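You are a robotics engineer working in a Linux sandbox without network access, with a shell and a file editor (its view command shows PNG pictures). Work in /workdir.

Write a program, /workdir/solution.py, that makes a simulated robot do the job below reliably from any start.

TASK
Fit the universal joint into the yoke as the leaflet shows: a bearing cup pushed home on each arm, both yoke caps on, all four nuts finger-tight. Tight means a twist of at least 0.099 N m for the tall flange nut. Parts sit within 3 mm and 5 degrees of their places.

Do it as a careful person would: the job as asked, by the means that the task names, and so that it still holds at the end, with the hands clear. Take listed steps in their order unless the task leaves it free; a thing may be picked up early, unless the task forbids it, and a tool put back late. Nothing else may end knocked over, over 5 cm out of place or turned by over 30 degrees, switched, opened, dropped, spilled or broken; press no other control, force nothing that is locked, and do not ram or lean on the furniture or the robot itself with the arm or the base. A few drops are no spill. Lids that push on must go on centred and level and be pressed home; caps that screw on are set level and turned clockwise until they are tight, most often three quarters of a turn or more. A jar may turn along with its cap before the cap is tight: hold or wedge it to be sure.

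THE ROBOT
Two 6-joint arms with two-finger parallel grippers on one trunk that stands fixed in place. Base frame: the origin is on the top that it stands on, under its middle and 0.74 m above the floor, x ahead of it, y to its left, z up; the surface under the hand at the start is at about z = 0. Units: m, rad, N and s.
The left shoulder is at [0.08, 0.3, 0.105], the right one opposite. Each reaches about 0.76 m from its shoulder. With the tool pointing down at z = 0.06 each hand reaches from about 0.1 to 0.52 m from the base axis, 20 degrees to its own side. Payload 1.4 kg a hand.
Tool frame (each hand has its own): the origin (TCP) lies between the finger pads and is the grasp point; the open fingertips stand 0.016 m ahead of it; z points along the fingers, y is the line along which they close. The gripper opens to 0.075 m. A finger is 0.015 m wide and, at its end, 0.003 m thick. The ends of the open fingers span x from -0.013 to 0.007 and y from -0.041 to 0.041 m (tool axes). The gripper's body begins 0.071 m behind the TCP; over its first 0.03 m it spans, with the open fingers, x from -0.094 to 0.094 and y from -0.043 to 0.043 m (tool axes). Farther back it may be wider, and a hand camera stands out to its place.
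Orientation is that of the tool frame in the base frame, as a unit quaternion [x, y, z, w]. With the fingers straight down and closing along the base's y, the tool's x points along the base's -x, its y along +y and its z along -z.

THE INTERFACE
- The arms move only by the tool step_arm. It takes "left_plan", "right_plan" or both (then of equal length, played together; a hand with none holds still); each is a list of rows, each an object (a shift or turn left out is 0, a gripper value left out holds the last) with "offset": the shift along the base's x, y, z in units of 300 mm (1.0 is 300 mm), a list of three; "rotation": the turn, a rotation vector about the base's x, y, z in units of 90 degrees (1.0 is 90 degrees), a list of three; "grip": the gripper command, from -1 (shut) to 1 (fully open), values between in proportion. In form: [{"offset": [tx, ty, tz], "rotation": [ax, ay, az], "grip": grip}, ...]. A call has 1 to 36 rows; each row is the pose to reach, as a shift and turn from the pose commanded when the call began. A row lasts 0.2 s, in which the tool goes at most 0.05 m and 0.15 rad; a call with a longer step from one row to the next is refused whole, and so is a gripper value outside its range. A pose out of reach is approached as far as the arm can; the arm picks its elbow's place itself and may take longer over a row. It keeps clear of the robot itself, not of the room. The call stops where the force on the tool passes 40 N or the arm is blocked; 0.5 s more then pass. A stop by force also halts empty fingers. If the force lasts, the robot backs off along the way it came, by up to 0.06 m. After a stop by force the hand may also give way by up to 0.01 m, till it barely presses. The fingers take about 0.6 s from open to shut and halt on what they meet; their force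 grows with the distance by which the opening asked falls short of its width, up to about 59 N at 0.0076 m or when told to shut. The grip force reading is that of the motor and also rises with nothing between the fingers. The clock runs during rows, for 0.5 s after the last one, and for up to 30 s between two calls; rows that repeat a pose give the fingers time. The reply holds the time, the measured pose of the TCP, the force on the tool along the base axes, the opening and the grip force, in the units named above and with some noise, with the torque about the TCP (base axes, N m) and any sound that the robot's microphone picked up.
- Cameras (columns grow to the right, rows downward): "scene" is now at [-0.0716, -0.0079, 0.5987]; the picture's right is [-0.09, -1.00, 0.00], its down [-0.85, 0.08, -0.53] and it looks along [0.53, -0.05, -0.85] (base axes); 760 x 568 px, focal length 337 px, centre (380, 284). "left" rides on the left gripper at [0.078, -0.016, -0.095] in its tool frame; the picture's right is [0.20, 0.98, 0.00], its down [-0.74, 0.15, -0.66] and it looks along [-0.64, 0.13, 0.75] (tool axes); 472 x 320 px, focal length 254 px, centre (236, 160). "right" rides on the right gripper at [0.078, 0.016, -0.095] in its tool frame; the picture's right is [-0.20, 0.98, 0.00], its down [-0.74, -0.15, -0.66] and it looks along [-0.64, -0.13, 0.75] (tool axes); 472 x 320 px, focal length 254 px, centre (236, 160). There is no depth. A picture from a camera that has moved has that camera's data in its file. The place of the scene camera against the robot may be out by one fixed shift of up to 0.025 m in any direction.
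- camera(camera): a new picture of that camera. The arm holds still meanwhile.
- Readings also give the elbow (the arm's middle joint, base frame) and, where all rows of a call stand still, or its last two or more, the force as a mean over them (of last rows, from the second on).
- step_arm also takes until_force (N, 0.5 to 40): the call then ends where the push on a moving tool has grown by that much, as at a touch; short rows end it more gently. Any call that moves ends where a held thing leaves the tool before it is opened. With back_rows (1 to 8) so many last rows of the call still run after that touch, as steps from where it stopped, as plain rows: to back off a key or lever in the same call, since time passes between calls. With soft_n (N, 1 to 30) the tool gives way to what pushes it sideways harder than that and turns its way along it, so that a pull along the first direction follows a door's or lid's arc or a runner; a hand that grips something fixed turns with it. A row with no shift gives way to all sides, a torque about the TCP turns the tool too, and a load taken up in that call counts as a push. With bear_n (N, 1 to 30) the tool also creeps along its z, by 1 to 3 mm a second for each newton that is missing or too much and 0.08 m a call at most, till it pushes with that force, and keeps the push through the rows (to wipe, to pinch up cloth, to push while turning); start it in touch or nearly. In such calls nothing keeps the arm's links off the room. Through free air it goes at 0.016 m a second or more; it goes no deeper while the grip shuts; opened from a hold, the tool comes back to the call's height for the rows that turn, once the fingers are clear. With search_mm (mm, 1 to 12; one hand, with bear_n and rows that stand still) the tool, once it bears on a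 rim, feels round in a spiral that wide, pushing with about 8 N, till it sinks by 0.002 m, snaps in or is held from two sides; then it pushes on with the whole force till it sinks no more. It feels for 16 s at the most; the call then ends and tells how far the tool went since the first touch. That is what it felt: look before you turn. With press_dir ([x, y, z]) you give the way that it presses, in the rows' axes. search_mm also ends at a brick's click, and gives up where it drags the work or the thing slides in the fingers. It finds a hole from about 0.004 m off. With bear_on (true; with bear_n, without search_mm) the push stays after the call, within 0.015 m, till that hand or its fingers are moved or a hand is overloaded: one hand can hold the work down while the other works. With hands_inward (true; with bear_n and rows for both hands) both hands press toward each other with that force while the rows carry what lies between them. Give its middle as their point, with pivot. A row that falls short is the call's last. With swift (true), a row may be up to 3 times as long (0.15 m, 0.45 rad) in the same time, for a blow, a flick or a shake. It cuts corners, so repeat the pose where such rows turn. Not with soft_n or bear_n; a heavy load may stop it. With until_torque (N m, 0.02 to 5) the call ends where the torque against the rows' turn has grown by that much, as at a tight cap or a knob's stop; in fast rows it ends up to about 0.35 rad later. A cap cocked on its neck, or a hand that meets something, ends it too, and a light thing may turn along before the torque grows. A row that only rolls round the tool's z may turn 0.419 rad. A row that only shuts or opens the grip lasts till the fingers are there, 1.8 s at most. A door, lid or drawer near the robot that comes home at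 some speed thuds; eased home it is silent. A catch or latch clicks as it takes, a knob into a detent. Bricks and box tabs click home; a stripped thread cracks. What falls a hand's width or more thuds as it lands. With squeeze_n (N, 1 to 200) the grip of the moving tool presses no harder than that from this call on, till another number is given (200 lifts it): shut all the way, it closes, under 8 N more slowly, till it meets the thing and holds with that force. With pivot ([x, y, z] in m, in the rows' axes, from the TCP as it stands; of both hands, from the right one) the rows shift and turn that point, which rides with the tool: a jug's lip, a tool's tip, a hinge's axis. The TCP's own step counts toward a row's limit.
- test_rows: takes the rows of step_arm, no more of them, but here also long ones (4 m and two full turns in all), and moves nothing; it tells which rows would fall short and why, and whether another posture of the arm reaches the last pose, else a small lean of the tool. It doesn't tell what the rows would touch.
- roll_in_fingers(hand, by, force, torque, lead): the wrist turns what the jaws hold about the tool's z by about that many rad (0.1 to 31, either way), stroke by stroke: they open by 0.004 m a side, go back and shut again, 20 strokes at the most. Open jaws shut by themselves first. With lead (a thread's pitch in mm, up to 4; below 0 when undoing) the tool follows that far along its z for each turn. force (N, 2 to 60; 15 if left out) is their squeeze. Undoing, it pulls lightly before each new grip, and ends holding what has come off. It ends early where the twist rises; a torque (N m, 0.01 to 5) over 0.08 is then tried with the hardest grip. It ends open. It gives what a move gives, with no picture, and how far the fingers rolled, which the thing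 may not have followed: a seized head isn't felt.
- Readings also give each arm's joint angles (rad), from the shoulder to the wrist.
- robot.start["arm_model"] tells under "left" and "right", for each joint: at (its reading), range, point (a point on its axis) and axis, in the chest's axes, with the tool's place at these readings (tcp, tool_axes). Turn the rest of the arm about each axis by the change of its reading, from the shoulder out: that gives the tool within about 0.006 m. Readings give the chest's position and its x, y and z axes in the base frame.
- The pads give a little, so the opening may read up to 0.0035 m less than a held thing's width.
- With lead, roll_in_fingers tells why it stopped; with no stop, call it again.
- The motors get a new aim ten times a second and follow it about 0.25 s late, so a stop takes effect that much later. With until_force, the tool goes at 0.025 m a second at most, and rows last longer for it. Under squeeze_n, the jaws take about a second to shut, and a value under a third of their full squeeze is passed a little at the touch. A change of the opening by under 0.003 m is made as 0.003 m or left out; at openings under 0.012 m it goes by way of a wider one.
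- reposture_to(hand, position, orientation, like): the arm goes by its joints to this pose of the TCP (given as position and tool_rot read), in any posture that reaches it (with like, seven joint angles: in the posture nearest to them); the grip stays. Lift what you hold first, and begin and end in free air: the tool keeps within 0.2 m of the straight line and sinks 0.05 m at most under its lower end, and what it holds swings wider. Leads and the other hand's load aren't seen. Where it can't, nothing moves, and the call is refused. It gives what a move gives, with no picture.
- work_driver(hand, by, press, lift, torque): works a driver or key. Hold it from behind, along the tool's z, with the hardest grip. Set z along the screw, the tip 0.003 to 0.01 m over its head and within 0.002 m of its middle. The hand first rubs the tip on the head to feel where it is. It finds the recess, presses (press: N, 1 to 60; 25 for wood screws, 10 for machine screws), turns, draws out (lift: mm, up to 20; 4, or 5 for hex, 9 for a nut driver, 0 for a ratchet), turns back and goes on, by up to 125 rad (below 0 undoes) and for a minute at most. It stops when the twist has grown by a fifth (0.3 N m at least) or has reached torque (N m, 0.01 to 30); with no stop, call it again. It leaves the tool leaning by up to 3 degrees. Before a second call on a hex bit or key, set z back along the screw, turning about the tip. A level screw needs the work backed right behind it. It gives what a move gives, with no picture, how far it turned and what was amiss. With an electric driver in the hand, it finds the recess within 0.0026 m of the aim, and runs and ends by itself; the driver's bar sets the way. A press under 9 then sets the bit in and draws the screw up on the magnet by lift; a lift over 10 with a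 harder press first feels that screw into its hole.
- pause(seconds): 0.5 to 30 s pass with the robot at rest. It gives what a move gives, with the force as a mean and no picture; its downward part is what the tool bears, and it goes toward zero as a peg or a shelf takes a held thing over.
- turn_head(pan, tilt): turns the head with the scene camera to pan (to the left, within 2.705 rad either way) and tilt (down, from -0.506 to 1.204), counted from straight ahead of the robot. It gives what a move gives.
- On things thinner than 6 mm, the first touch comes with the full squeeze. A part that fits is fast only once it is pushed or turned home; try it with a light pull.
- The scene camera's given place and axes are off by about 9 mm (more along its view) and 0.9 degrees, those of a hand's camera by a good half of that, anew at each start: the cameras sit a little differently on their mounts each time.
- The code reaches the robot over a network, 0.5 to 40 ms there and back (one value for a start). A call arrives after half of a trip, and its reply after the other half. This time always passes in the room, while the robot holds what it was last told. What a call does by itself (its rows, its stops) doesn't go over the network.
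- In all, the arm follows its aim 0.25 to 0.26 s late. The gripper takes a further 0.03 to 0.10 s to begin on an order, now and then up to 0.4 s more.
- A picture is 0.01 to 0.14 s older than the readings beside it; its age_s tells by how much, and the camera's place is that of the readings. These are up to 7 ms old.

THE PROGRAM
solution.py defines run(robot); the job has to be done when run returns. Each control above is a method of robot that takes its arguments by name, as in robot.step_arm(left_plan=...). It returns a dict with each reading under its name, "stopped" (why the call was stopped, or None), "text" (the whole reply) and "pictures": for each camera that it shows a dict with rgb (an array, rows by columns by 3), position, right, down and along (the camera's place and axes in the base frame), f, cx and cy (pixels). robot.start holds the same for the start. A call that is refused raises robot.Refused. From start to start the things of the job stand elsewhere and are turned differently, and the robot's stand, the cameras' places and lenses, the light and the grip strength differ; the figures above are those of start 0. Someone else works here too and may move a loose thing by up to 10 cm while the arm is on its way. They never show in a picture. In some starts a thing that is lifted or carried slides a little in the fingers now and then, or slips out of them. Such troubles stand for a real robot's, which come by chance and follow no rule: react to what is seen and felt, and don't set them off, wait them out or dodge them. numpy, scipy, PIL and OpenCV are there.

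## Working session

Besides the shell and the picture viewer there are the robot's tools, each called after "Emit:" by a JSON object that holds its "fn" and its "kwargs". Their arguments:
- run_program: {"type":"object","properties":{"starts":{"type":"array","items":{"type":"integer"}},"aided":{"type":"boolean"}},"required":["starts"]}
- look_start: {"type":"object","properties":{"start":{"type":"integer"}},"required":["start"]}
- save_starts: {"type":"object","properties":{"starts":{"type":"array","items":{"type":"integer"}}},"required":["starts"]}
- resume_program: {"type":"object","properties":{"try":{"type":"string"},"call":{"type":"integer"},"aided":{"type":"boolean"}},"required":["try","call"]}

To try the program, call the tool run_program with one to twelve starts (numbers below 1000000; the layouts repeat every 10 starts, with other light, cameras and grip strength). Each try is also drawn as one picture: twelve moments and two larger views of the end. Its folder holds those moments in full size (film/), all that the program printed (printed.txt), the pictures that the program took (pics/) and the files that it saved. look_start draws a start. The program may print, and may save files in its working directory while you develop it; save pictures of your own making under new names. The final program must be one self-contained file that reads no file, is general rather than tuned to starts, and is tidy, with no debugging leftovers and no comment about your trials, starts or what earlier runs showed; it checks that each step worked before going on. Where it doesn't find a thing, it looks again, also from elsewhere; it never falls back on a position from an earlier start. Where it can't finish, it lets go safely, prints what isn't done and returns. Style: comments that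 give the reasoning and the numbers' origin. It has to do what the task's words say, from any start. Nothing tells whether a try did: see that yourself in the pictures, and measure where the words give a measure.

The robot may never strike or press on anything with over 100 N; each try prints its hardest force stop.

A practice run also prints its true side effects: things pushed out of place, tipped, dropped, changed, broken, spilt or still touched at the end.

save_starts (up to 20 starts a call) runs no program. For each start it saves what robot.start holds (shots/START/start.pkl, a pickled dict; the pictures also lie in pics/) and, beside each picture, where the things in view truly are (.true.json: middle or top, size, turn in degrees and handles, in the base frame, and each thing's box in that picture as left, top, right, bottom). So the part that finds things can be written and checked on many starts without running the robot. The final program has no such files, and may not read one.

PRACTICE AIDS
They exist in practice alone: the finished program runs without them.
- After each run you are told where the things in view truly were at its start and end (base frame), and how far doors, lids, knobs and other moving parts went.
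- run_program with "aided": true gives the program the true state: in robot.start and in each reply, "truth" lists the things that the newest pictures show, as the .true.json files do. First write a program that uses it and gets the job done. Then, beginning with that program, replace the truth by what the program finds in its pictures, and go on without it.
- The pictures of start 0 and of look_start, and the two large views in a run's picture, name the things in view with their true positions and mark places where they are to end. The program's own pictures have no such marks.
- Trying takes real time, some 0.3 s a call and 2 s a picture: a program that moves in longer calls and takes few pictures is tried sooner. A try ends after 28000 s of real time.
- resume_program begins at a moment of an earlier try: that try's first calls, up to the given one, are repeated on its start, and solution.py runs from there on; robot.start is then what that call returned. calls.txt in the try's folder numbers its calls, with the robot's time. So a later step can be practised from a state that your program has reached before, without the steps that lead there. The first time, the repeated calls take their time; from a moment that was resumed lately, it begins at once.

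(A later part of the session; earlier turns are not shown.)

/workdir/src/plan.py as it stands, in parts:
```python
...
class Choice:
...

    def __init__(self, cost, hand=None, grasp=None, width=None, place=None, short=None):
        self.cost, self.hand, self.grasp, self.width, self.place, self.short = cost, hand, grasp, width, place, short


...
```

View /workdir/v/a.png

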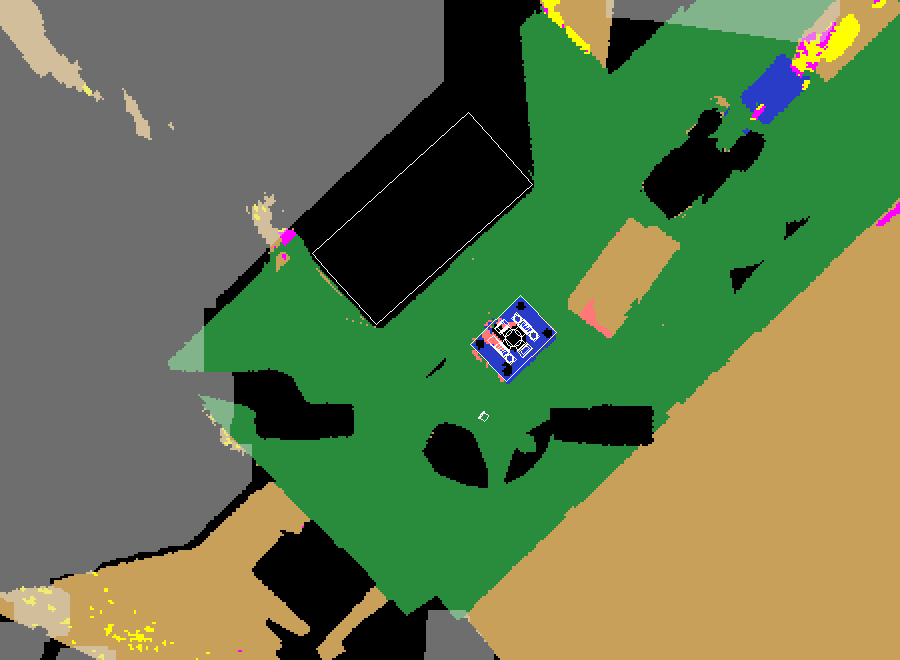

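```bash
cd /workdir && for s in 048_start70 048_start60 047_start50; do echo == $s; awk '/achieve the first nut/{p=1} p' runs/$s/log.txt | grep "achieve\|PRINT\|\]    pick\|shove\|put_down\|\]    put\|-> nut" | grep -v "> shove\|> put_down" | cut -c1-200 | sed 's/0000000000*1//g; s/short=None//' | head -42; done
```

```text
== 048_start70
[343] > achieve the first nut t=647.8 real=1376
[343]    find nut [213.3 -115.8 -0.0] -> nut[145.6 -138.8 7.9 78.3 -51.4 -20.4] truth [2 0 -1] y134.0 t90 (0.0s) 
[343]    pick nut[145.6 -138.8 7.9 78.3 -51.4 -20.4] truth [2 0 -1] y134.0 t90 -> Choice(inf right w=0.013  grasp[0.0 0.0 13.5 0.0 180.0 0.0])
[343]    shove nut[145.6 -138.8 7.9 78.3 -51.4 -20.4] truth [2 0 -1] y134.0 t90 Choice(inf right w=0.013  grasp[0.0 0.0 13.5 0.0 180.0 0.0]) -> Choice(inf right w=0.0130000000
[345]    identify  [148.0 -135.3 8.0] nut 0.2000 -> nut[145.4 -138.5 7.9 77.6 -52.6 -21.7] truth [2 -0 -1] y134.0 t90 (1.9s) 
[345] PRINT Working on the first nut: there is no way to take the nut.
[345]    find nut [213.3 -115.8 -0.0] -> nut[145.4 -138.5 7.9 77.6 -52.6 -21.7] truth [2 -0 -1] y134.0 t90 (0.0s) 
[345]    pick nut[145.4 -138.5 7.9 77.6 -52.6 -21.7] truth [2 -0 -1] y134.0 t90 -> Choice(inf right w=0.013  grasp[0.0 0.0 13.5 0.0 180.0 0.0])
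[345]    shove nut[145.4 -138.5 7.9 77.6 -52.6 -21.7] truth [2 -0 -1] y134.0 t90 Choice(inf right w=0.013  grasp[0.0 0.0 13.5 0.0 180.0 0.0]) -> Choice(6.3 right w=None short=
[356]    find nut [124.2 -117.3 0.0] -> nut[375.9 -45.0 6.5 0.0 0.0 1.8] truth [-3 5 0] y90.0 t0 (0.0s) 
[356]    pick nut[375.9 -45.0 6.5 0.0 0.0 1.8] truth [-3 5 0] y90.0 t0 -> Choice(0.7 right w=0.013  grasp[-1.6 -2.8 14.2 -76.4 132.3 20.5])
[359]    identify  [375.9 -45.0 6.5] -> nut[376.8 -47.0 6.5 0.0 0.0 -0.2] truth [-3 7 0] y90.0 t0 (1.4s) 
[366]    put -> Choice(0.3 right w=None short=0.0  place[0.0 0.0 0.0 0.0 0.0 0.0]) (0.0s) 
[481] > achieve the second nut t=898.8 real=1856
[481]    find nut [213.3 -115.8 -0.0] -> nut[391.5 -237.6 6.5 0.0 0.0 3.5] truth [6 10 0] y94.0 t0 (0.0s) 
[481]    pick nut[391.5 -237.6 6.5 0.0 0.0 3.5] truth [6 10 0] y94.0 t0 -> Choice(0.7 right w=0.013  grasp[0.6 -1.1 14.5 85.6 148.2 -7.5])
[485]    identify  [391.5 -237.6 6.5] -> nut[390.9 -236.6 6.5 0.0 0.0 3.1] truth [6 9 0] y94.0 t0 (1.3s) 
[492]    put -> Choice(0.3 right w=None short=0.0  place[0.0 0.0 0.0 0.0 0.0 180.0]) (0.0s) 
[612] > achieve the third nut t=1118.4 real=2263
[615]    identify  [111.3 -97.1 8.0] nut 0.2000 -> nut[105.5 -98.4 7.6 35.3 110.0 104.4] truth [4 -4 -1] y-39.0 t93 (1.9s) 
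[615]    find nut [213.3 -115.8 -0.0] -> nut[105.5 -98.4 7.6 35.3 110.0 104.4] truth [4 -4 -1] y-39.0 t93 (3.0s) 
[615]    pick nut[105.5 -98.4 7.6 35.3 110.0 104.4] truth [4 -4 -1] y-39.0 t93 -> Choice(6.5 right w=0.015  grasp[0.0 12.6 -2.0 69.3 69.3 -69.3])
[618] PRINT Working on the third nut: the nut is no longer where it was.
[622]    identify  [120.0 -94.7 8.0] nut 0.2000 -> nut[102.5 -101.3 7.6 89.2 -30.9 -29.4] truth [7 -1 -1] y-39.0 t93 (1.8s) 
[622]    find nut [105.5 -98.4 0.0] -> nut[102.5 -101.3 7.6 89.2 -30.9 -29.4] truth [7 -1 -1] y-39.0 t93 (3.0s) 
[622]    pick nut[102.5 -101.3 7.6 89.2 -30.9 -29.4] truth [7 -1 -1] y-39.0 t93 -> Choice(6.8 left w=0.015  grasp[0.0 13.0 0.5 54.3 54.3 -77.6])
[638]    find nut [105.5 -98.4 0.0] -> nut[102.5 -101.3 7.6 89.2 -30.9 -29.4] truth [7 -1 -1] y-39.0 t93 (0.0s) 
[638]    pick nut[102.5 -101.3 7.6 89.2 -30.9 -29.4] truth [7 -1 -1] y-39.0 t93 -> Choice(6.4 left w=0.015  grasp[0.0 13.0 0.5 54.3 54.3 -77.6])
[643] PRINT Working on the third nut: the nut is no longer where it was.
[648]    identify  [309.3 -380.8 8.0] nut 0.2000 -> nut[303.6 -380.1 14.5 0.0 0.0 -0.7] truth [13 7 0] y149.0 t0 (1.5s) 
[648]    find nut [107.4 -100.6 0.0] -> nut[303.6 -380.1 14.5 0.0 0.0 -0.7] truth [13 7 0] y149.0 t0 (2.9s) 
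[648]    pick nut[303.6 -380.1 14.5 0.0 0.0 -0.7] truth [13 7 0] y149.0 t0 -> Choice(0.6 right w=0.013  grasp[-3.8 -6.6 12.1 -81.0 140.4 14.3])
[651]    identify  [303.6 -380.1 14.5] -> nut[306.3 -379.3 14.5 0.0 0.0 2.2] truth [10 7 0] y149.0 t0 (1.5s) 
[660]    put -> Choice(0.3 right w=None short=0.0  place[0.0 0.0 0.0 0.0 0.0 0.0]) (0.0s) 
[780] > achieve the fourth nut t=1452.9 real=2931
[785]    identify  [108.4 -96.6 8.0] nut 0.2040 -> nut[108.6 -98.1 7.6 88.8 -32.5 -30.9] truth [1 -5 -1] y-39.0 t93 (1.9s) 
[785]    find nut [213.3 -115.8 -0.0] -> nut[108.6 -98.1 7.6 88.8 -32.5 -30.9] truth [1 -5 -1] y-39.0 t93 (9.6s) 
[785]    pick nut[108.6 -98.1 7.6 88.8 -32.5 -30.9] truth [1 -5 -1] y-39.0 t93 -> Choice(6.3 right w=0.015  grasp[0.0 12.6 5.0 69.3 -69.3 69.3])
[797]    put -> Choice(5.3 right w=None   place[364.0 -184.0 7.3 30.4 -113.6 -107.8]) (0.2s) 
[804]    find nut [363.7 -183.7 7.3] -> nut[363.7 -183.7 7.3 30.4 -113.6 -107.8] truth [6 5 -0] y-149.0 t93 (0.0s) 
[804]    pick nut[363.7 -183.7 7.3 30.4 -113.6 -107.8] truth [6 5 -0] y-149.0 t93 -> Choice(2.1 left w=0.015  grasp[0.0 12.7 4.8 90.7 -90.7 52.4])
[809]    find nut [363.7 -183.7 7.3] -> nut[367.6 -173.5 7.3 27.9 -115.3 -109.4] truth [2 -5 -0] y-149.0 t93 (0.0s) 
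== 048_start60
[440] > achieve the first nut t=891.2 real=1950
[440]    find nut [219.8 -130.1 0.0] -> nut[94.3 -146.7 7.9 79.7 -48.9 -17.8] truth [2 -2 -1] y138.0 t90 (0.0s) 
[440]    pick nut[94.3 -146.7 7.9 79.7 -48.9 -17.8] truth [2 -2 -1] y138.0 t90 -> Choice(inf right w=0.013  grasp[0.0 0.0 13.5 0.0 180.0 0.0])
[440]    shove nut[94.3 -146.7 7.9 79.7 -48.9 -17.8] truth [2 -2 -1] y138.0 t90 Choice(inf right w=0.013  grasp[0.0 0.0 13.5 0.0 180.0 0.0]) -> Choice(inf right w=0.0130000000
[442]    identify  [94.5 -145.0 8.0] nut 0.2000 -> nut[94.2 -147.0 7.9 79.8 -48.8 -17.6] truth [2 -2 -1] y138.0 t90 (1.5s) 
[442] PRINT Working on the first nut: there is no way to take the nut.
[442]    find nut [219.8 -130.1 0.0] -> nut[94.2 -147.0 7.9 79.8 -48.8 -17.6] truth [2 -2 -1] y138.0 t90 (0.0s) 
[442]    pick nut[94.2 -147.0 7.9 79.8 -48.8 -17.6] truth [2 -2 -1] y138.0 t90 -> Choice(inf right w=0.013  grasp[0.0 0.0 13.5 0.0 180.0 0.0])
[442]    shove nut[94.2 -147.0 7.9 79.8 -48.8 -17.6] truth [2 -2 -1] y138.0 t90 Choice(inf right w=0.013  grasp[0.0 0.0 13.5 0.0 180.0 0.0]) -> Choice(5.8 right w=None short=[
[452]    identify  [100.5 -96.7 8.0] nut 0.2000 -> nut[101.4 -98.2 7.9 87.7 -30.8 1.0] truth [1 -4 -1] y161.0 t90 (1.7s) 
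[452]    find nut [102.0 -118.1 0.0] -> nut[101.4 -98.2 7.9 87.7 -30.8 1.0] truth [1 -4 -1] y161.0 t90 (0.0s) 
[452]    pick nut[101.4 -98.2 7.9 87.7 -30.8 1.0] truth [1 -4 -1] y161.0 t90 -> Choice(inf right w=0.013  grasp[0.0 0.0 13.5 0.0 180.0 0.0])
[452]    shove nut[101.4 -98.2 7.9 87.7 -30.8 1.0] truth [1 -4 -1] y161.0 t90 Choice(inf right w=0.013  grasp[0.0 0.0 13.5 0.0 180.0 0.0]) -> Choice(6.3 left w=None short=[-0.
[463]    find nut [80.2 -77.0 0.0] -> nut[395.1 -244.0 6.5 0.0 0.0 5.7] truth [9 2 0] y94.0 t0 (0.0s) 
[463]    pick nut[395.1 -244.0 6.5 0.0 0.0 5.7] truth [9 2 0] y94.0 t0 -> Choice(0.6 right w=0.013  grasp[-1.0 0.0 14.5 0.0 160.0 0.0])
[467]    identify  [395.1 -244.0 6.5] -> nut[394.2 -247.2 6.5 0.0 0.0 2.6] truth [10 5 0] y94.0 t0 (1.3s) 
[476]    put -> Choice(0.3 right w=None short=0.0  place[0.0 0.0 0.0 0.0 0.0 60.0]) (0.0s) 
[593] > achieve the second nut t=1174.1 real=2491
[593]    find nut [219.8 -130.1 0.0] -> nut[311.3 -388.7 14.5 0.0 0.0 56.6] truth [12 2 0] y149.0 t0 (0.0s) 
[593]    pick nut[311.3 -388.7 14.5 0.0 0.0 56.6] truth [12 2 0] y149.0 t0 -> Choice(0.6 right w=0.013  grasp[-4.1 0.0 12.8 0.0 160.0 0.0])
[596]    identify  [311.3 -388.7 14.5] -> nut[309.8 -392.3 14.5 0.0 0.0 -1.6] truth [13 5 0] y149.0 t0 (1.4s) 
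[607]    put -> Choice(0.3 right w=None short=0.0  place[0.0 0.0 0.0 0.0 0.0 120.0]) (0.0s) 
[745] > achieve the third nut t=1413.3 real=2999
[748]    identify  [58.9 -64.5 8.0] nut 0.2000 -> nut[62.0 -65.6 7.9 82.5 -43.5 -12.0] truth [2 -7 -1] y145.0 t90 (2.0s) 
[748]    find nut [219.8 -130.1 0.0] -> nut[62.0 -65.6 7.9 82.5 -43.5 -12.0] truth [2 -7 -1] y145.0 t90 (2.8s) 
[748]    pick nut[62.0 -65.6 7.9 82.5 -43.5 -12.0] truth [2 -7 -1] y145.0 t90 -> Choice(7.4 left w=0.013  grasp[6.3 10.9 5.0 90.7 52.4 -90.7])
[748]    shove nut[62.0 -65.6 7.9 82.5 -43.5 -12.0] truth [2 -7 -1] y145.0 t90 Choice(7.4 left w=0.013  grasp[6.3 10.9 5.0 90.7 52.4 -90.7]) -> Choice(7.4 left w=0.01300000000
[762] PRINT Working on the third nut: the nut is no longer where it was.
[766]    identify  [381.5 -54.2 8.0] nut 0.2000 -> nut[380.4 -52.7 6.5 0.0 0.0 -2.5] truth [-1 -1 0] y90.0 t0 (1.4s) 
[766]    find nut [63.6 -69.7 0.0] -> nut[380.4 -52.7 6.5 0.0 0.0 -2.5] truth [-1 -1 0] y90.0 t0 (3.0s) 
[766]    pick nut[380.4 -52.7 6.5 0.0 0.0 -2.5] truth [-1 -1 0] y90.0 t0 -> Choice(0.7 right w=0.013  grasp[-1.6 -2.8 14.2 -76.4 132.3 20.5])
[770]    identify  [380.4 -52.7 6.5] -> nut[375.2 -60.1 6.5 0.0 0.0 -0.9] truth [5 6 0] y90.0 t0 (1.5s) 
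[770]    find nut [63.6 -69.7 0.0] -> nut[375.3 -60.0 6.5 0.0 0.0 -1.8] truth [5 6 0] y90.0 t0 (0.0s) 
[770]    pick nut[375.3 -60.0 6.5 0.0 0.0 -1.8] truth [5 6 0] y90.0 t0 -> Choice(0.7 right w=0.013  grasp[-0.5 -0.9 14.5 -81.0 140.4 14.3])
[772]    identify  [375.3 -60.0 6.5] -> nut[374.8 -61.1 6.5 0.0 0.0 -0.8] truth [5 7 0] y90.0 t0 (1.4s) 
[783]    put -> Choice(0.3 right w=None short=0.0  place[0.0 0.0 0.0 0.0 0.0 0.0]) (0.0s) 
[903] > achieve the fourth nut t=1678.7 real=3691
[908]    identify  [62.7 -72.6 11.3] -> nut[63.5 -70.6 8.1 78.9 -44.6 -11.4] truth [0 -3 -1] y145.0 t90 (1.3s) 
[908]    find nut [219.8 -130.1 0.0] -> nut[63.5 -70.6 8.1 78.9 -44.6 -11.4] truth [0 -3 -1] y145.0 t90 (8.7s) 
[908]    pick nut[63.5 -70.6 8.1 78.9 -44.6 -11.4] truth [0 -3 -1] y145.0 t90 -> Choice(6.7 left w=0.013  grasp[6.3 10.9 5.0 90.7 52.4 -90.7])
[921]    put -> Choice(inf left w=None short=0.0  place[0.0 0.0 0.0 0.0 0.0 0.0]) (0.4s) 
[921] PRINT Working on the fourth nut: there is no way to put the nut anywhere.
== 047_start50
[433] > achieve the first nut t=775.5 real=1480
[433]    find nut [213.1 -126.8 0.0] -> nut[310.8 -386.9 14.5 0.0 0.0 1.6] truth [5 3 0] y149.0 t0 (0.0s) 
[433]    pick nut[310.8 -386.9 14.5 0.0 0.0 1.6] truth [5 3 0] y149.0 t0 -> Choice(0.6 right w=0.013  grasp[-3.8 -6.6 12.1 -81.0 140.4 14.3])
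[436]    identify  [310.8 -386.9 14.5] -> nut[310.8 -388.5 14.5 0.0 0.0 -1.0] truth [5 5 0] y149.0 t0 (1.3s) 
[443]    put -> Choice(0.3 right w=None short=0.0  place[0.0 0.0 0.0 0.0 0.0 0.0]) (0.0s) 
[558] > achieve the second nut t=987.3 real=1810
[561]    identify  [369.2 -52.2 8.0] nut 0.2000 -> nut[371.7 -52.5 6.5 0.0 0.0 2.7] truth [1 2 0] y90.0 t0 (1.3s) 
[561]    find nut [213.1 -126.8 0.0] -> nut[371.7 -52.5 6.5 0.0 0.0 2.7] truth [1 2 0] y90.0 t0 (2.2s) 
[561]    pick nut[371.7 -52.5 6.5 0.0 0.0 2.7] truth [1 2 0] y90.0 t0 -> Choice(0.7 left w=0.013  grasp[-1.6 2.8 14.2 76.4 132.3 -20.5])
[565]    identify  [371.7 -52.5 6.5] -> nut[370.7 -46.0 6.5 0.0 0.0 1.4] truth [2 -5 0] y90.0 t0 (1.2s) 
[574]    put -> Choice(0.3 left w=None short=0.0  place[0.0 0.0 0.0 0.0 0.0 60.0]) (0.0s) 
[697] > achieve the third nut t=1222.7 real=2183
[700]    identify  [394.0 -242.0 8.0] nut 0.2000 -> nut[395.4 -242.4 6.5 0.0 0.0 3.9] truth [2 4 0] y94.0 t0 (1.4s) 
[700]    find nut [213.1 -126.8 0.0] -> nut[395.4 -242.4 6.5 0.0 0.0 3.9] truth [2 4 0] y94.0 t0 (2.2s) 
[700]    pick nut[395.4 -242.4 6.5 0.0 0.0 3.9] truth [2 4 0] y94.0 t0 -> Choice(0.7 right w=0.013  grasp[1.3 0.0 14.5 0.0 170.0 0.0])
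[703]    identify  [395.4 -242.4 6.5] -> nut[393.1 -243.4 6.5 0.0 0.0 5.1] truth [4 5 0] y94.0 t0 (1.4s) 
[718]    put -> Choice(0.3 right w=None short=0.0  place[0.0 0.0 0.0 0.0 0.0 60.0]) (0.0s) 
[833] > achieve the fourth nut t=1448.5 real=2518
[836]    identify  [146.7 -151.1 8.0] nut 0.2000 -> nut[145.2 -150.3 7.9 78.0 -52.0 -21.0] truth [2 1 -1] y134.0 t90 (1.8s) 
[836]    find nut [213.1 -126.8 0.0] -> nut[145.2 -150.3 7.9 78.0 -52.0 -21.0] truth [2 1 -1] y134.0 t90 (3.1s) 
[836]    pick nut[145.2 -150.3 7.9 78.0 -52.0 -21.0] truth [2 1 -1] y134.0 t90 -> Choice(inf right w=0.013  grasp[0.0 0.0 13.5 0.0 180.0 0.0])
[836]    shove nut[145.2 -150.3 7.9 78.0 -52.0 -21.0] truth [2 1 -1] y134.0 t90 Choice(inf right w=0.013  grasp[0.0 0.0 13.5 0.0 180.0 0.0]) -> Choice(inf right w=0.0130000000
[839]    identify  [149.0 -143.7 8.0] nut 0.2000 -> nut[144.9 -150.6 7.9 78.8 -50.5 -19.4] truth [2 1 -1] y134.0 t90 (1.3s) 
[839] PRINT Working on the fourth nut: there is no way to take the nut.
[839]    find nut [213.1 -126.8 0.0] -> nut[144.9 -150.6 7.9 78.8 -50.5 -19.4] truth [2 1 -1] y134.0 t90 (0.0s) 
[839]    pick nut[144.9 -150.6 7.9 78.8 -50.5 -19.4] truth [2 1 -1] y134.0 t90 -> Choice(inf right w=0.013  grasp[0.0 0.0 13.5 0.0 180.0 0.0])
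[839]    shove nut[144.9 -150.6 7.9 78.8 -50.5 -19.4] truth [2 1 -1] y134.0 t90 Choice(inf right w=0.013  grasp[0.0 0.0 13.5 0.0 180.0 0.0]) -> Choice(inf right w=0.0130000000
[841]    identify  [145.6 -147.1 8.0] nut 0.2000 -> nut[145.8 -150.9 7.9 78.7 -50.8 -19.7] truth [1 1 -1] y134.0 t90 (1.8s) 
[841] PRINT Working on the fourth nut: there is no way to take the nut.
[841]    find nut [213.1 -126.8 0.0] -> nut[145.8 -150.9 7.9 78.7 -50.8 -19.7] truth [1 1 -1] y134.0 t90 (0.0s) 
[841]    pick nut[145.8 -150.9 7.9 78.7 -50.8 -19.7] truth [1 1 -1] y134.0 t90 -> Choice(inf right w=0.013  grasp[0.0 0.0 13.5 0.0 180.0 0.0])
[841]    shove nut[145.8 -150.9 7.9 78.7 -50.8 -19.7] truth [1 1 -1] y134.0 t90 Choice(inf right w=0.013  grasp[0.0 0.0 13.5 0.0 180.0 0.0]) -> Choice(inf right w=0.0130000000
[844] PRINT Working on the fourth nut: there is no way to take the nut.
[908] PRINT Looking for a nut: there is no clear way.
[922]    identify  [148.7 -147.6 8.0] nut 0.3200 -> nut[145.4 -150.5 7.9 76.9 -53.8 -23.0] truth [2 1 -1] y134.0 t90 (1.8s) 
[922]    find nut [213.1 -126.8 0.0] -> nut[145.4 -150.5 7.9 76.9 -53.8 -23.0] truth [2 1 -1] y134.0 t90 (172.9s) 
[922]    pick nut[145.4 -150.5 7.9 76.9 -53.8 -23.0] truth [2 1 -1] y134.0 t90 -> Choice(inf right w=0.013  grasp[0.0 0.0 13.5 0.0 180.0 0.0])
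[922]    shove nut[145.4 -150.5 7.9 76.9 -53.8 -23.0] truth [2 1 -1] y134.0 t90 Choice(inf right w=0.013  grasp[0.0 0.0 13.5 0.0 180.0 0.0]) -> Choice(inf right w=0.0130000000
[924]    identify  [146.6 -145.1 8.0] nut 0.2000 -> nut[147.7 -151.3 7.9 95.1 -14.4 -43.7] truth [-1 2 -1] y134.0 t90 (1.9s) 
[924] PRINT Working on the fourth nut: there is no way to take the nut.
[924]    find nut [213.1 -126.8 0.0] -> nut[147.7 -151.3 7.9 95.1 -14.4 -43.7] truth [-1 2 -1] y134.0 t90 (0.0s) 
[924]    pick nut[147.7 -151.3 7.9 95.1 -14.4 -43.7] truth [-1 2 -1] y134.0 t90 -> Choice(inf right w=0.013  grasp[0.0 0.0 13.5 0.0 180.0 0.0])
```

```bash
cd /workdir && wc -l src/*.py && cat tools/x.sh && cat src/plan.py
```

```text
   325 src/arm.py
   319 src/bench.py
   154 src/dbg.py
    28 src/draw.py
   200 src/geo.py
   543 src/job.py
   141 src/kinds.py
   184 src/parts.py
   350 src/plan.py
   207 src/scout.py
   243 src/vision.py
  2694 total
#!/bin/bash
# x.sh [until] [checkpoint] -> development build ; x.sh final -> clean build
cd /workdir; M="src/geo.py src/parts.py src/vision.py src/kinds.py src/arm.py src/bench.py src/plan.py src/scout.py src/job.py"
if [ "$1" = final ]; then tools/mk.sh $M; exit; fi
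echo -e "\nUNTIL=${1:-99};RESUME='${2:+/workdir/$2}'" > v/cfg.py
tools/mk.sh $M src/draw.py v/cfg.py src/dbg.py $3


# ---------------------------------------------------------------- room to move

class Room:
    """The arms among the things. One works at a time, while the other waits."""

    def __init__(self, hands, bench):
        self.hands, self.bench = hands, bench
        self.failures = []      # (hand, tool pose) where something went wrong
        self.stoppages = []     # the balls of an arm where a move of it was stopped
        self.leeway = 0.0       # by how much a pose may brush things; the wrist is soft, and yields to a light touch
        self.chance = np.random.default_rng(0)

    def frame(self, hand):
        """The robot's standing parts as rods (end, end, radius): the mast with its foot, and the arms' feet.

        They are 5 to 10 mm fuller than they look, since the arm's own control ends a move about there.
        """
        middle = hand.chain.base - hand.told_base
        rods = [(middle, (0, 0, -10), (0, 0, 30), 62), (middle, (-4, 0, 40), (-4, 0, 83), 47), (middle, (0, 0, 104), (-160, 0, 560), 28)]
        for foot in (middle + one.told_base for one in self.hands):
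            rods += [(foot, (6, -76, 42), (6, 76, 42), 43), (foot, (0, 0, 60), (0, 0, 105), 50)]
        return [(origin + np.array(a) * MM, origin + np.array(b) * MM, radius * MM) for origin, a, b, radius in rods]

    def parked(self, hand):
        """The other arm as rods. It may be 5 degrees off its readings, so they grow fuller toward its hand."""
        other = self.hands[hand is self.hands[0]]
        (_, shoulder, elbow, end, wrist, _), axes, tool = other.chain.hinges(other.from_motors(other.home))
        corner = elbow + 0.17 * (end - elbow) - 0.2 * np.cross(axes[2], end - elbow)
        body, tips, camera = carry(tool, [(-0.044, 0, -0.07), (0, 0, -0.01), other.mount[:3, 3]])
        return [(shoulder, elbow, 0.072), (corner, end, 0.09), (wrist, wrist - 0.083 * axes[4], 0.08),
                (end, body, 0.1), (body, tips, 0.11), (body, camera, 0.07)]

    def outline(self):
        """Balls that cover the robot in a picture, with a berth for what is not known of its pose."""
        balls = [(centre, radius + 0.025) for a, b, radius in self.frame(self.hands[0]) if b[2] < 0.2 for centre in np.linspace(a, b, 3)]
        for hand in self.hands:
            (centres,), radii = hand.balls(hand.joints)
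            balls += zip(centres, radii + 0.04)
        return balls

    def clearance(self, hand, joints, width, load=None, without=None):
        """For each posture: the least distance of the arm, its fingers and a load (shape, pose in the hand)."""
        hinges, _, tools = hand.chain.hinges(np.reshape(joints, (-1, 6)))
        centres, radii = hand.balls(joints, width)
        skin = finger_points(width)
        if load:
            skin = np.vstack([skin, carry(load[1], load[0].corners[::1 + len(load[0].corners) // 60])])
        points = np.concatenate([carry_each(tools, skin), centres], 1)
        radii = np.r_[np.zeros(len(skin)), radii]
        room = self.bench.distance(points.reshape(-1, 3), without).reshape(points.shape[:2]) - radii
        some = np.r_[0:len(skin):5, len(skin):len(radii) - 4]       # not the upper arm, which starts in its own foot
        own = [segment_distance(points[:, some], a, b) - radius - radii[some] for a, b, radius in self.frame(hand) + self.parked(hand)]
        some, shoulder, elbow = some[:-7], hinges[:, 1, None], hinges[:, 2, None]
        own += [segment_distance(points[:, some], shoulder, end) - radius - radii[some] for end, radius in ((shoulder, 0.053), (elbow, 0.038))]
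        own += [np.linalg.norm(centres - stopped, axis=-1).max(1, keepdims=True) - 0.02 for stopped in self.stoppages]
        return np.min([room.min(1)] + [distance.min(1) for distance in own], axis=0)

    def waiting_posture(self, hand):
        """A hand waits out of the other's way, and so far from all things that it comes and goes without brushing them."""
        turns = grid(np.arange(-20, 60, 10) * np.sign(hand.chain.base[1]), (0, -12, -24), (0, -12, -24), [0], [0], [0]) * DEG
        ways = hand.motors + np.linspace(0, 1, 8)[:, None, None] * turns
        clear, margin = self.clearance(hand, ways, OPENING).reshape(8, -1), hand.margin(ways)
        free = (clear.min(0) >= np.minimum(clear[0], 0.02)) & (margin[-1] >= np.minimum(margin[0], 0.15))
        away = np.linalg.norm((hand.chain.tool(ways[-1]) - self.bench.yoke)[:, :2, 3], axis=1)
        merits = np.minimum(away, 0.33) + 3 * np.minimum(clear[-1], 0.04) - 0.05 * np.linalg.norm(turns, axis=1)
        return ways[-1, np.where(free, merits, -np.inf).argmax()]

    def risk(self, hand, tools, widths, without=None, thorough=True):
        """What speaks against each tool pose: 1 for a berth of 1.2 mm; infinite where it can't be taken."""
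        joints = hand.chain.solve(tools)
        margin, widths = hand.margin(joints), np.broadcast_to(widths, np.shape(tools)[:-2])
        risk = np.where(margin > LIMIT_BERTH, 0.05 / np.maximum(margin, LIMIT_BERTH), np.inf)
        risk += 4 * (joints[..., 0] * np.sign(hand.chain.base[1]) < -105 * DEG)     # the way there leads past the mast
        for width in np.unique(widths) if thorough else ():
            some = np.isfinite(risk) & (widths == width)
            if some.any():
                chunks = np.array_split(joints[some], 1 + some.sum() // 500)
                clear = np.concatenate([self.clearance(hand, chunk, width, without=without) for chunk in chunks]) + self.leeway
                risk[some] += np.where(clear > 0.4 * MM, 1.2 * MM / np.maximum(clear, 0.4 * MM), np.inf)
        for failed, place in self.failures if thorough else ():
            apart = np.linalg.norm((np.asarray(tools) - place)[..., :3, :] * [0.06, 0.06, 0.06, 1], axis=(-1, -2))
            risk += 1.5 * (failed is hand) * np.exp(-(apart / 0.04) ** 2)
        return risk

    def route(self, hand, goal, width, load, berth):
        """Postures close together, and their clearances, from where the hand is to the goal; or None.

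        The shortest way through random postures near the straight one and above it. A leg is only checked
        once a way uses it; if it is blocked, legs that pass near that spot become dearer. Near the two ends
        the way need not be clearer than they are.
        """
        start, chance = hand.joints, self.chance
        ends = hand.chain.tool(np.array([start, goal]))[:, :3, 3]
        ends_clear = self.clearance(hand, [start, goal], width, load)

        def spare(joints):
            clear = self.clearance(hand, joints, width, load)
            away = np.linalg.norm(hand.chain.tool(joints)[:, None, :3, 3] - ends, axis=-1)
            return clear, clear - np.minimum(berth, (ends_clear - MM + 7 * min(berth, 0.016) * away).min(1))

        def marked(joints):
            return np.c_[joints * [0.2, 0.15, 0.12, 0.08, 0.08, 0.05], hand.chain.tool(joints)[:, :3, 3]]

        shares = np.clip(chance.uniform(-0.5, 1.5, (400, 1)), 0, 1)
        noise = chance.normal(size=(400, 6)) * [0.15, 0.35, 0.35, 0.3, 0.1, 0.15] * chance.uniform(0.1, 1.3, (400, 1))
        noise[::2, 1:3] = -1.5 * np.abs(noise[::2, 1:3])        # shoulder back and elbow open: both lift the hand
        raised = hand.chain.solve([pose(z * EZ) @ hand.chain.tool(end) for end in (start, goal) for z in (0.02, 0.05, 0.09)])
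        nodes = np.vstack([raised[np.isfinite(raised).all(1)], start + shares * (goal - start) + noise])
        nodes = hand.from_motors(np.clip(hand.to_motors(nodes), *(hand.chain.limits + [[0.07], [-0.07]])))
        nodes = np.vstack([start, goal, nodes[spare(nodes)[1] > 0][:140]])
        marks = marked(nodes)
        lengths = np.linalg.norm(marks[:, None] - marks, axis=-1)
        costs, legs = lengths * (1 + 0.5 * lengths) + 0.08, {}
        for _ in range(150):
            total, before = dijkstra(costs, indices=1, return_predecessors=True)
            if not np.isfinite(total[0]):
                break
            a, way = 0, []
            while a != 1:
                b = before[a]
                if (a, b) not in legs:
                    joints = np.linspace(nodes[a], nodes[b], 2 + int(lengths[a, b] / 0.008))[1:]
                    clear, room = spare(joints)
                    if room.min() < 0:
                        passing = segment_distance(marked(joints)[room.argmin()], marks[:, None], marks)
                        costs += (costs > 0) * 0.15 * np.exp(-(passing / 0.04) ** 2)
                        costs[a, b] = costs[b, a] = 0       # no leg
                        break
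                    legs[a, b] = joints, clear
                way.append(legs[a, b])
                a = b
            else:
                return tuple(np.concatenate(column) for column in zip(*way))
        return None

    def way(self, hand, goal, width, load):
        berth = 0.016 if hand.calibrated else 0.04
        for share in (1, 0.5, 0.25):
            way = self.route(hand, goal, width, load, share * berth)
            if way:
                return way
        raise Trouble("there is no clear way")

    def follow(self, hand, joints, clear):
        """Go along a way, slowly where things are near. After a stop, go back some 60 mm of it."""
        places, rows, last = hand.chain.tool(joints), [], hand.place
        for k in range(len(joints) - 1):
            step, pace = gap(last, places[k + 1]), np.clip(clear[max(k - 3, 0):k + 5].min(), 0.012, 0.042)
            if size(step[:3]) > pace or size(step[3:]) > 0.138:
                rows.append(joints[k])
                last = places[k]
        ending = hand.run(rows + [joints[-1]] * 2)
        if ending:
            self.stoppages.append(hand.balls(hand.joints)[0])
            reached = np.linalg.norm(joints - hand.joints, axis=1).argmin()
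            hand.run(list(joints[reached::-3][:5]))
            raise Trouble(ending)

    def travel(self, hand, goal, width=None, load=None):
        """Go to a posture round all that is in the way. The fingers go to the width as soon as they have room for it."""
        def room_for_fingers(joints):
            return np.min([self.clearance(hand, joints, one) for one in np.linspace(hand.width, width, 5)], axis=0)

        if width is not None and abs(width - hand.width) > 2 * MM:
            if room_for_fingers(hand.joints)[0] < 5 * MM:
                joints, clear = self.way(hand, goal, hand.width, None)
                count = 1 + np.minimum(room_for_fingers(joints), 0.008).argmax()
                self.follow(hand, joints[:count], clear[:count])
            hand.open_to(width)
        self.follow(hand, *self.way(hand, goal, hand.width, load))

    def views(self, hand, point, distances=(0.17, 0.21, 0.26)):
        """Tool poses whose camera has the point in the clear part of its picture, over the fingers; and costs.

        Near and steep views are best: in a flat one, things hide each other and seem to lie farther off.
        """
        ray = hand.mount[:3, :3] @ unit([0, -math.tan(16 * DEG), 1])
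        options = grid(np.arange(0, 360, 20) * DEG, np.arange(-15, 46, 15) * DEG, np.arange(-40, 41, 20) * DEG, distances)
        axes = np.array([hanging(yaw, pitch) @ turn(lean * EX) for yaw, pitch, lean, _ in options])
        tools = np.array([pose(point - R @ (hand.mount[:3, 3] + ray * d), R) for R, d in zip(axes, options[:, 3])])
        costs = self.risk(hand, tools, OPENING, thorough=False) + 8 * (options[:, 3] - distances[0]) + 4 * (1 + (axes @ ray)[:, 2]) ** 2
        index = np.flatnonzero(np.isfinite(costs))
        if len(index):
            spare = self.clearance(hand, hand.chain.solve(tools[index]), OPENING) - (0.008 if hand.calibrated else 0.03)
            costs[index] += np.where(spare > 0, 0.006 / np.maximum(spare, 1e-4), np.inf)
        return tools[np.isfinite(costs)], costs[np.isfinite(costs)]


# ---------------------------------------------------------------- choosing grasps

HOVER = pose(0.035 * EZ)        # from this far up a part is approached, and so far it is lifted
STOP_COST = 2.5                 # of putting a part down to take it anew
SHOVE = 0.06                    # how far a part is pushed along the bench when it lies too close to something
DEAD_COST = 25                  # of a stop from which no way goes on
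SPARE, SLACK = 0.014, 0.006     # how much wider than a part the fingers open on the bench, and in the yoke


class Goal:
    """A place in the yoke. The part comes in against the way out, which is given in the seat's frame.

    Distances along it (mm): at lead the part is still free, within catch it stays when let go, and
    the hand lets go at one of the shorts. On the way in it sways by so many mm along the seat's axes.
    """

    def __init__(self, name, kind, seat, way_out, lead, catch, shorts, sway):
        self.name, self.kind, self.seat, self.way_out = name, kind, seat, np.array(way_out, float)
        self.lead, self.catch, self.shorts, self.sway = lead * MM, catch * MM, np.array(shorts) * MM, np.array(sway) * MM
        self.thing, self.pushes, self.done = None, 0, False     # the part in this place, once there is one
        self.rejected = None        # a part that lies wrongly in it, and is to be taken out

    def spare(self, thing):
        return SLACK if thing and thing is self.rejected else SPARE


class Choice:
    """A hand, its pose in the part's frame, and where the part is then: a pose, or a distance short of the seat."""

    def __init__(self, cost, hand=None, grasp=None, width=None, place=None, short=None):
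        self.cost, self.hand, self.grasp, self.width, self.place, self.short = cost, hand, grasp, width, place, short


def cheapest(choices):
    return min(choices, key=lambda choice: choice.cost, default=Choice(np.inf))


class Planner:
    """The least risky way of a part to its seat: straight, or by stops on the bench where it is taken anew.

    Stops hand a part over to the other arm, turn it round, or turn it over.
    """

    def __init__(self, room, goal, seat):
        self.room, self.goal, self.kind, self.seat = room, goal, goal.kind, seat
        self.direct = {hand: self.seat_risks(hand, self.kind.grasps).min((0, 2)) for hand in room.hands}
        self.stops, self.ahead = None, self.direct      # for each hand and grasp, the cost still to come

    def risks(self, hand, grasps, place, moves, spare, **options):
        """Risks by move (a level one, of the part at this place), by grasp and by the part's symmetry."""
        holds = place @ self.kind.symmetries @ grasps.poses[:, None]
        lowest = np.min(holds[..., 2, :] @ np.c_[finger_points(0), np.ones(2 * len(FINGER_SKIN))].T, axis=-1)
        slant = np.abs(holds[..., 2, 1])
        some = (holds[..., 2, 2] < -0.45) & (slant < 0.55) & (lowest > MM + slant * grasps.widths[:, None] / 2)
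        widths = np.minimum(grasps.widths + spare, OPENING)[np.nonzero(some)[0]]
        table = np.full((len(moves),) + some.shape, np.inf, np.float32)
        table[:, some] = self.room.risk(hand, np.array(moves)[:, None] @ holds[some], widths, **options)
        return table + 2.5 * slant.astype(np.float32) + grasps.costs[:, None].astype(np.float32) / 2

    def seat_risks(self, hand, grasps):
        """A cup that the camera sees square from the side shows its distance only to 4 mm: too roughly to go on its arm."""
        goal, out = self.goal, self.seat[:3, :3] @ self.goal.way_out
        risks = self.risks(hand, grasps, self.seat, [pose(out * d) for d in (*goal.shorts, goal.lead)], SLACK, without=goal.rejected)
        on_the_way = np.maximum.accumulate(risks[::-1])[:0:-1]
        side_on = np.exp(-(grasps.poses[:, :1, :3] @ SIGHT / 0.25) ** 2) * (self.kind is CUPS)
        return on_the_way + 0.04 * goal.shorts[:, None, None] / MM + 5 * side_on + 0.4 * (not hand.calibrated)

    def bench_risks(self, hand, grasps, place, without=None):
        """The yoke and what is in it may overhang the fingers' way down, and hide the part from the hand's camera."""
        heights = np.linspace(0, HOVER[2, 3], 4 if size((place - self.seat)[:2, 3]) < 0.12 else 2)
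        risks = self.risks(hand, grasps, place, [pose(z * EZ) for z in heights], self.goal.spare(without), without=without).max(0)
        some = np.isfinite(risks)
        eyes = (place @ self.kind.symmetries @ grasps.poses[:, None] @ hand.mount)[some][:, :3, 3]
        risks[some] += 3 * in_the_way(self.room.bench.assembly(), place[:3, 3], eyes, 0.004)
        return risks

    def pick(self, thing, place=None):
        """The grasp to begin with, for a part where it lies or at another place."""
        def best(hand):
            costs = risks[hand] + self.ahead[hand][:, None] + 0.4 * (not hand.calibrated)
            g, s = np.unravel_index(costs.argmin(), costs.shape)
            return Choice(costs[g, s], hand, self.kind.symmetries[s] @ grasps.poses[g], grasps.widths[g])

        grasps, place = self.kind.grasps, thing.place if place is None else place
        risks = {hand: self.bench_risks(hand, grasps, place, thing) for hand in self.room.hands}
        if cheapest(map(best, self.room.hands)).cost > STOP_COST + 2:
            self.consider_stops()
        return cheapest(map(best, self.room.hands))

    def shove(self, thing, best):
        """A push along the bench after which a part is easier to take, if there is one that beats the best grasp."""
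        room, corners, middle = self.room, carry(thing.place, self.kind.shape.corners), thing.place[:3, 3]
        ground, skins, lanes = corners[:, 2].min(), carry_each(SHOVES, finger_points(0)), []
        for way in circle((0, 0, 0), EZ, SHOVE, 24, arc=(-7.5, 352.5)):
            swept = np.maximum(corners, (-9, -9, ground + 0.005)) + np.linspace(0.2, 1, 6)[:, None, None] * way
            if room.bench.distance(swept.reshape(-1, 3), thing).min() + room.leeway > MM:
                nearer = unit(way) @ unit(self.seat[:3, 3] - middle)
                lanes.append((STOP_COST + self.pick(thing, pose(way) @ thing.place).cost - 0.5 * nearer, way))
        for afterwards, way in sorted(lanes, key=lambda lane: lane[0]):
            if afterwards + 0.3 > best.cost:
                break
            # The tips start 4 mm up, and the foremost point of the fingers 6 mm behind the part.
            ahead = np.where(skins[..., 2] < corners[:, 2].max() - ground, skins @ unit(way), 0).max(1)
            back = ahead[ahead < 0.016, None] + 0.006 - ((corners - middle) @ unit(way)).min()
            tools = SHOVES[ahead < 0.016]
            tools[:, :3, 3] += np.r_[middle[:2], ground + 0.004] - back * unit(way)
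            for hand in room.hands:
                risks = room.risk(hand, tools, 0.0) + 50 * (back[:, 0] - back.min()) + 1 + tools[:, 2, 2] + 0.4 * (not hand.calibrated)
                some = np.argsort(risks)[:60]
                later = room.risk(hand, np.array([HOVER, pose(way / 2), pose(way)])[:, None] @ tools[some], 0.0, thing).max(0)
                best = cheapest([best] + [Choice(afterwards + cost, hand, place=tool, short=way)
                                          for cost, tool in zip((risks[some] + later) / 2, tools[some])])
        return best

    def consider_stops(self):
        """Clear spots near the yoke, with each rest and yaw; then the cost to come, over up to three stops."""
        if self.stops is not None:
            return
        bench, grasps = self.room.bench, self.kind.grasps
        spots = bench.cells[::12, ::12][(distance_from(bench.labels != GREEN) > self.kind.shape.reach + 0.022)[::12, ::12]]
        spots = spots[np.argsort(np.linalg.norm(spots - bench.yoke[:3, 3], axis=1))][:36] * [1, 1, 0]
        self.stops = [(rest, np.array([lying_at(spot, yaw) for spot in spots for yaw in np.arange(0, period, 30 * DEG)]))
                      for rest, period in self.kind.rests if len(spots)]
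        if not self.stops:
            return
        tables = {hand: [self.stop_risks(hand, grasps.tilted(tilt)) + 4 * abs(tilt) for tilt in self.kind.tilts]
                  for hand in self.room.hands}
        for _ in range(3):
            self.onward = np.min([(tables[hand][0] + self.ahead[hand]).min(1) for hand in tables], axis=0) + STOP_COST
            self.ahead = {hand: np.minimum(self.direct[hand], (np.min(tables[hand], 0) + self.onward[:, None]).min(0))
                          for hand in tables}

    def stop_risks(self, hand, grasps):
        """By stop and grasp, for reach alone."""
        return np.concatenate([self.risks(hand, grasps, rest, moves, SPARE, thorough=False).min(2) + 0.3
                               for rest, moves in self.stops])

    def put(self, hand, grasp, width, aside):
        """Where to bring a part that is held: to its seat, or to a stop. Aside: to a stop in any case."""
        held = Grasps([(grasp, round(width, 3), 0.0)])
        risks = self.seat_risks(hand, held)[:, 0]
        short, s = np.unravel_index(risks.argmin(), risks.shape)
        best = Choice(np.inf if aside else risks[short, s], hand, place=self.kind.symmetries[s], short=self.goal.shorts[short])
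        if best.cost > STOP_COST + 1.5:
            self.consider_stops()
        if not self.stops:
            return best
        places = np.concatenate([moves @ rest for rest, moves in self.stops])
        hopes = np.array([self.stop_risks(hand, held.tilted(tilt))[:, 0] + 4 * abs(tilt) for tilt in self.kind.tilts])
        hopes += np.minimum(self.onward, DEAD_COST)
        for tried, index in enumerate(np.argsort(hopes, axis=None)[:150]):     # now with all that stands near
            t, k = np.unravel_index(index, hopes.shape)
            if hopes[t, k] > best.cost - 0.5 - 0.05 * tried:
                break
            tilt = spin(self.kind.tilts[t] * grasp[:3, 1])
            risks = self.bench_risks(hand, held.tilted(self.kind.tilts[t]), places[k])[0] + 4 * abs(self.kind.tilts[t]) + STOP_COST
            if risks.min() < best.cost:
                cost = risks.min() + min(self.pick(Thing(self.kind, places[k])).cost, DEAD_COST)
                best = cheapest([best, Choice(cost, hand, place=places[k] @ self.kind.symmetries[risks.argmin()] @ tilt)])
        return best
```

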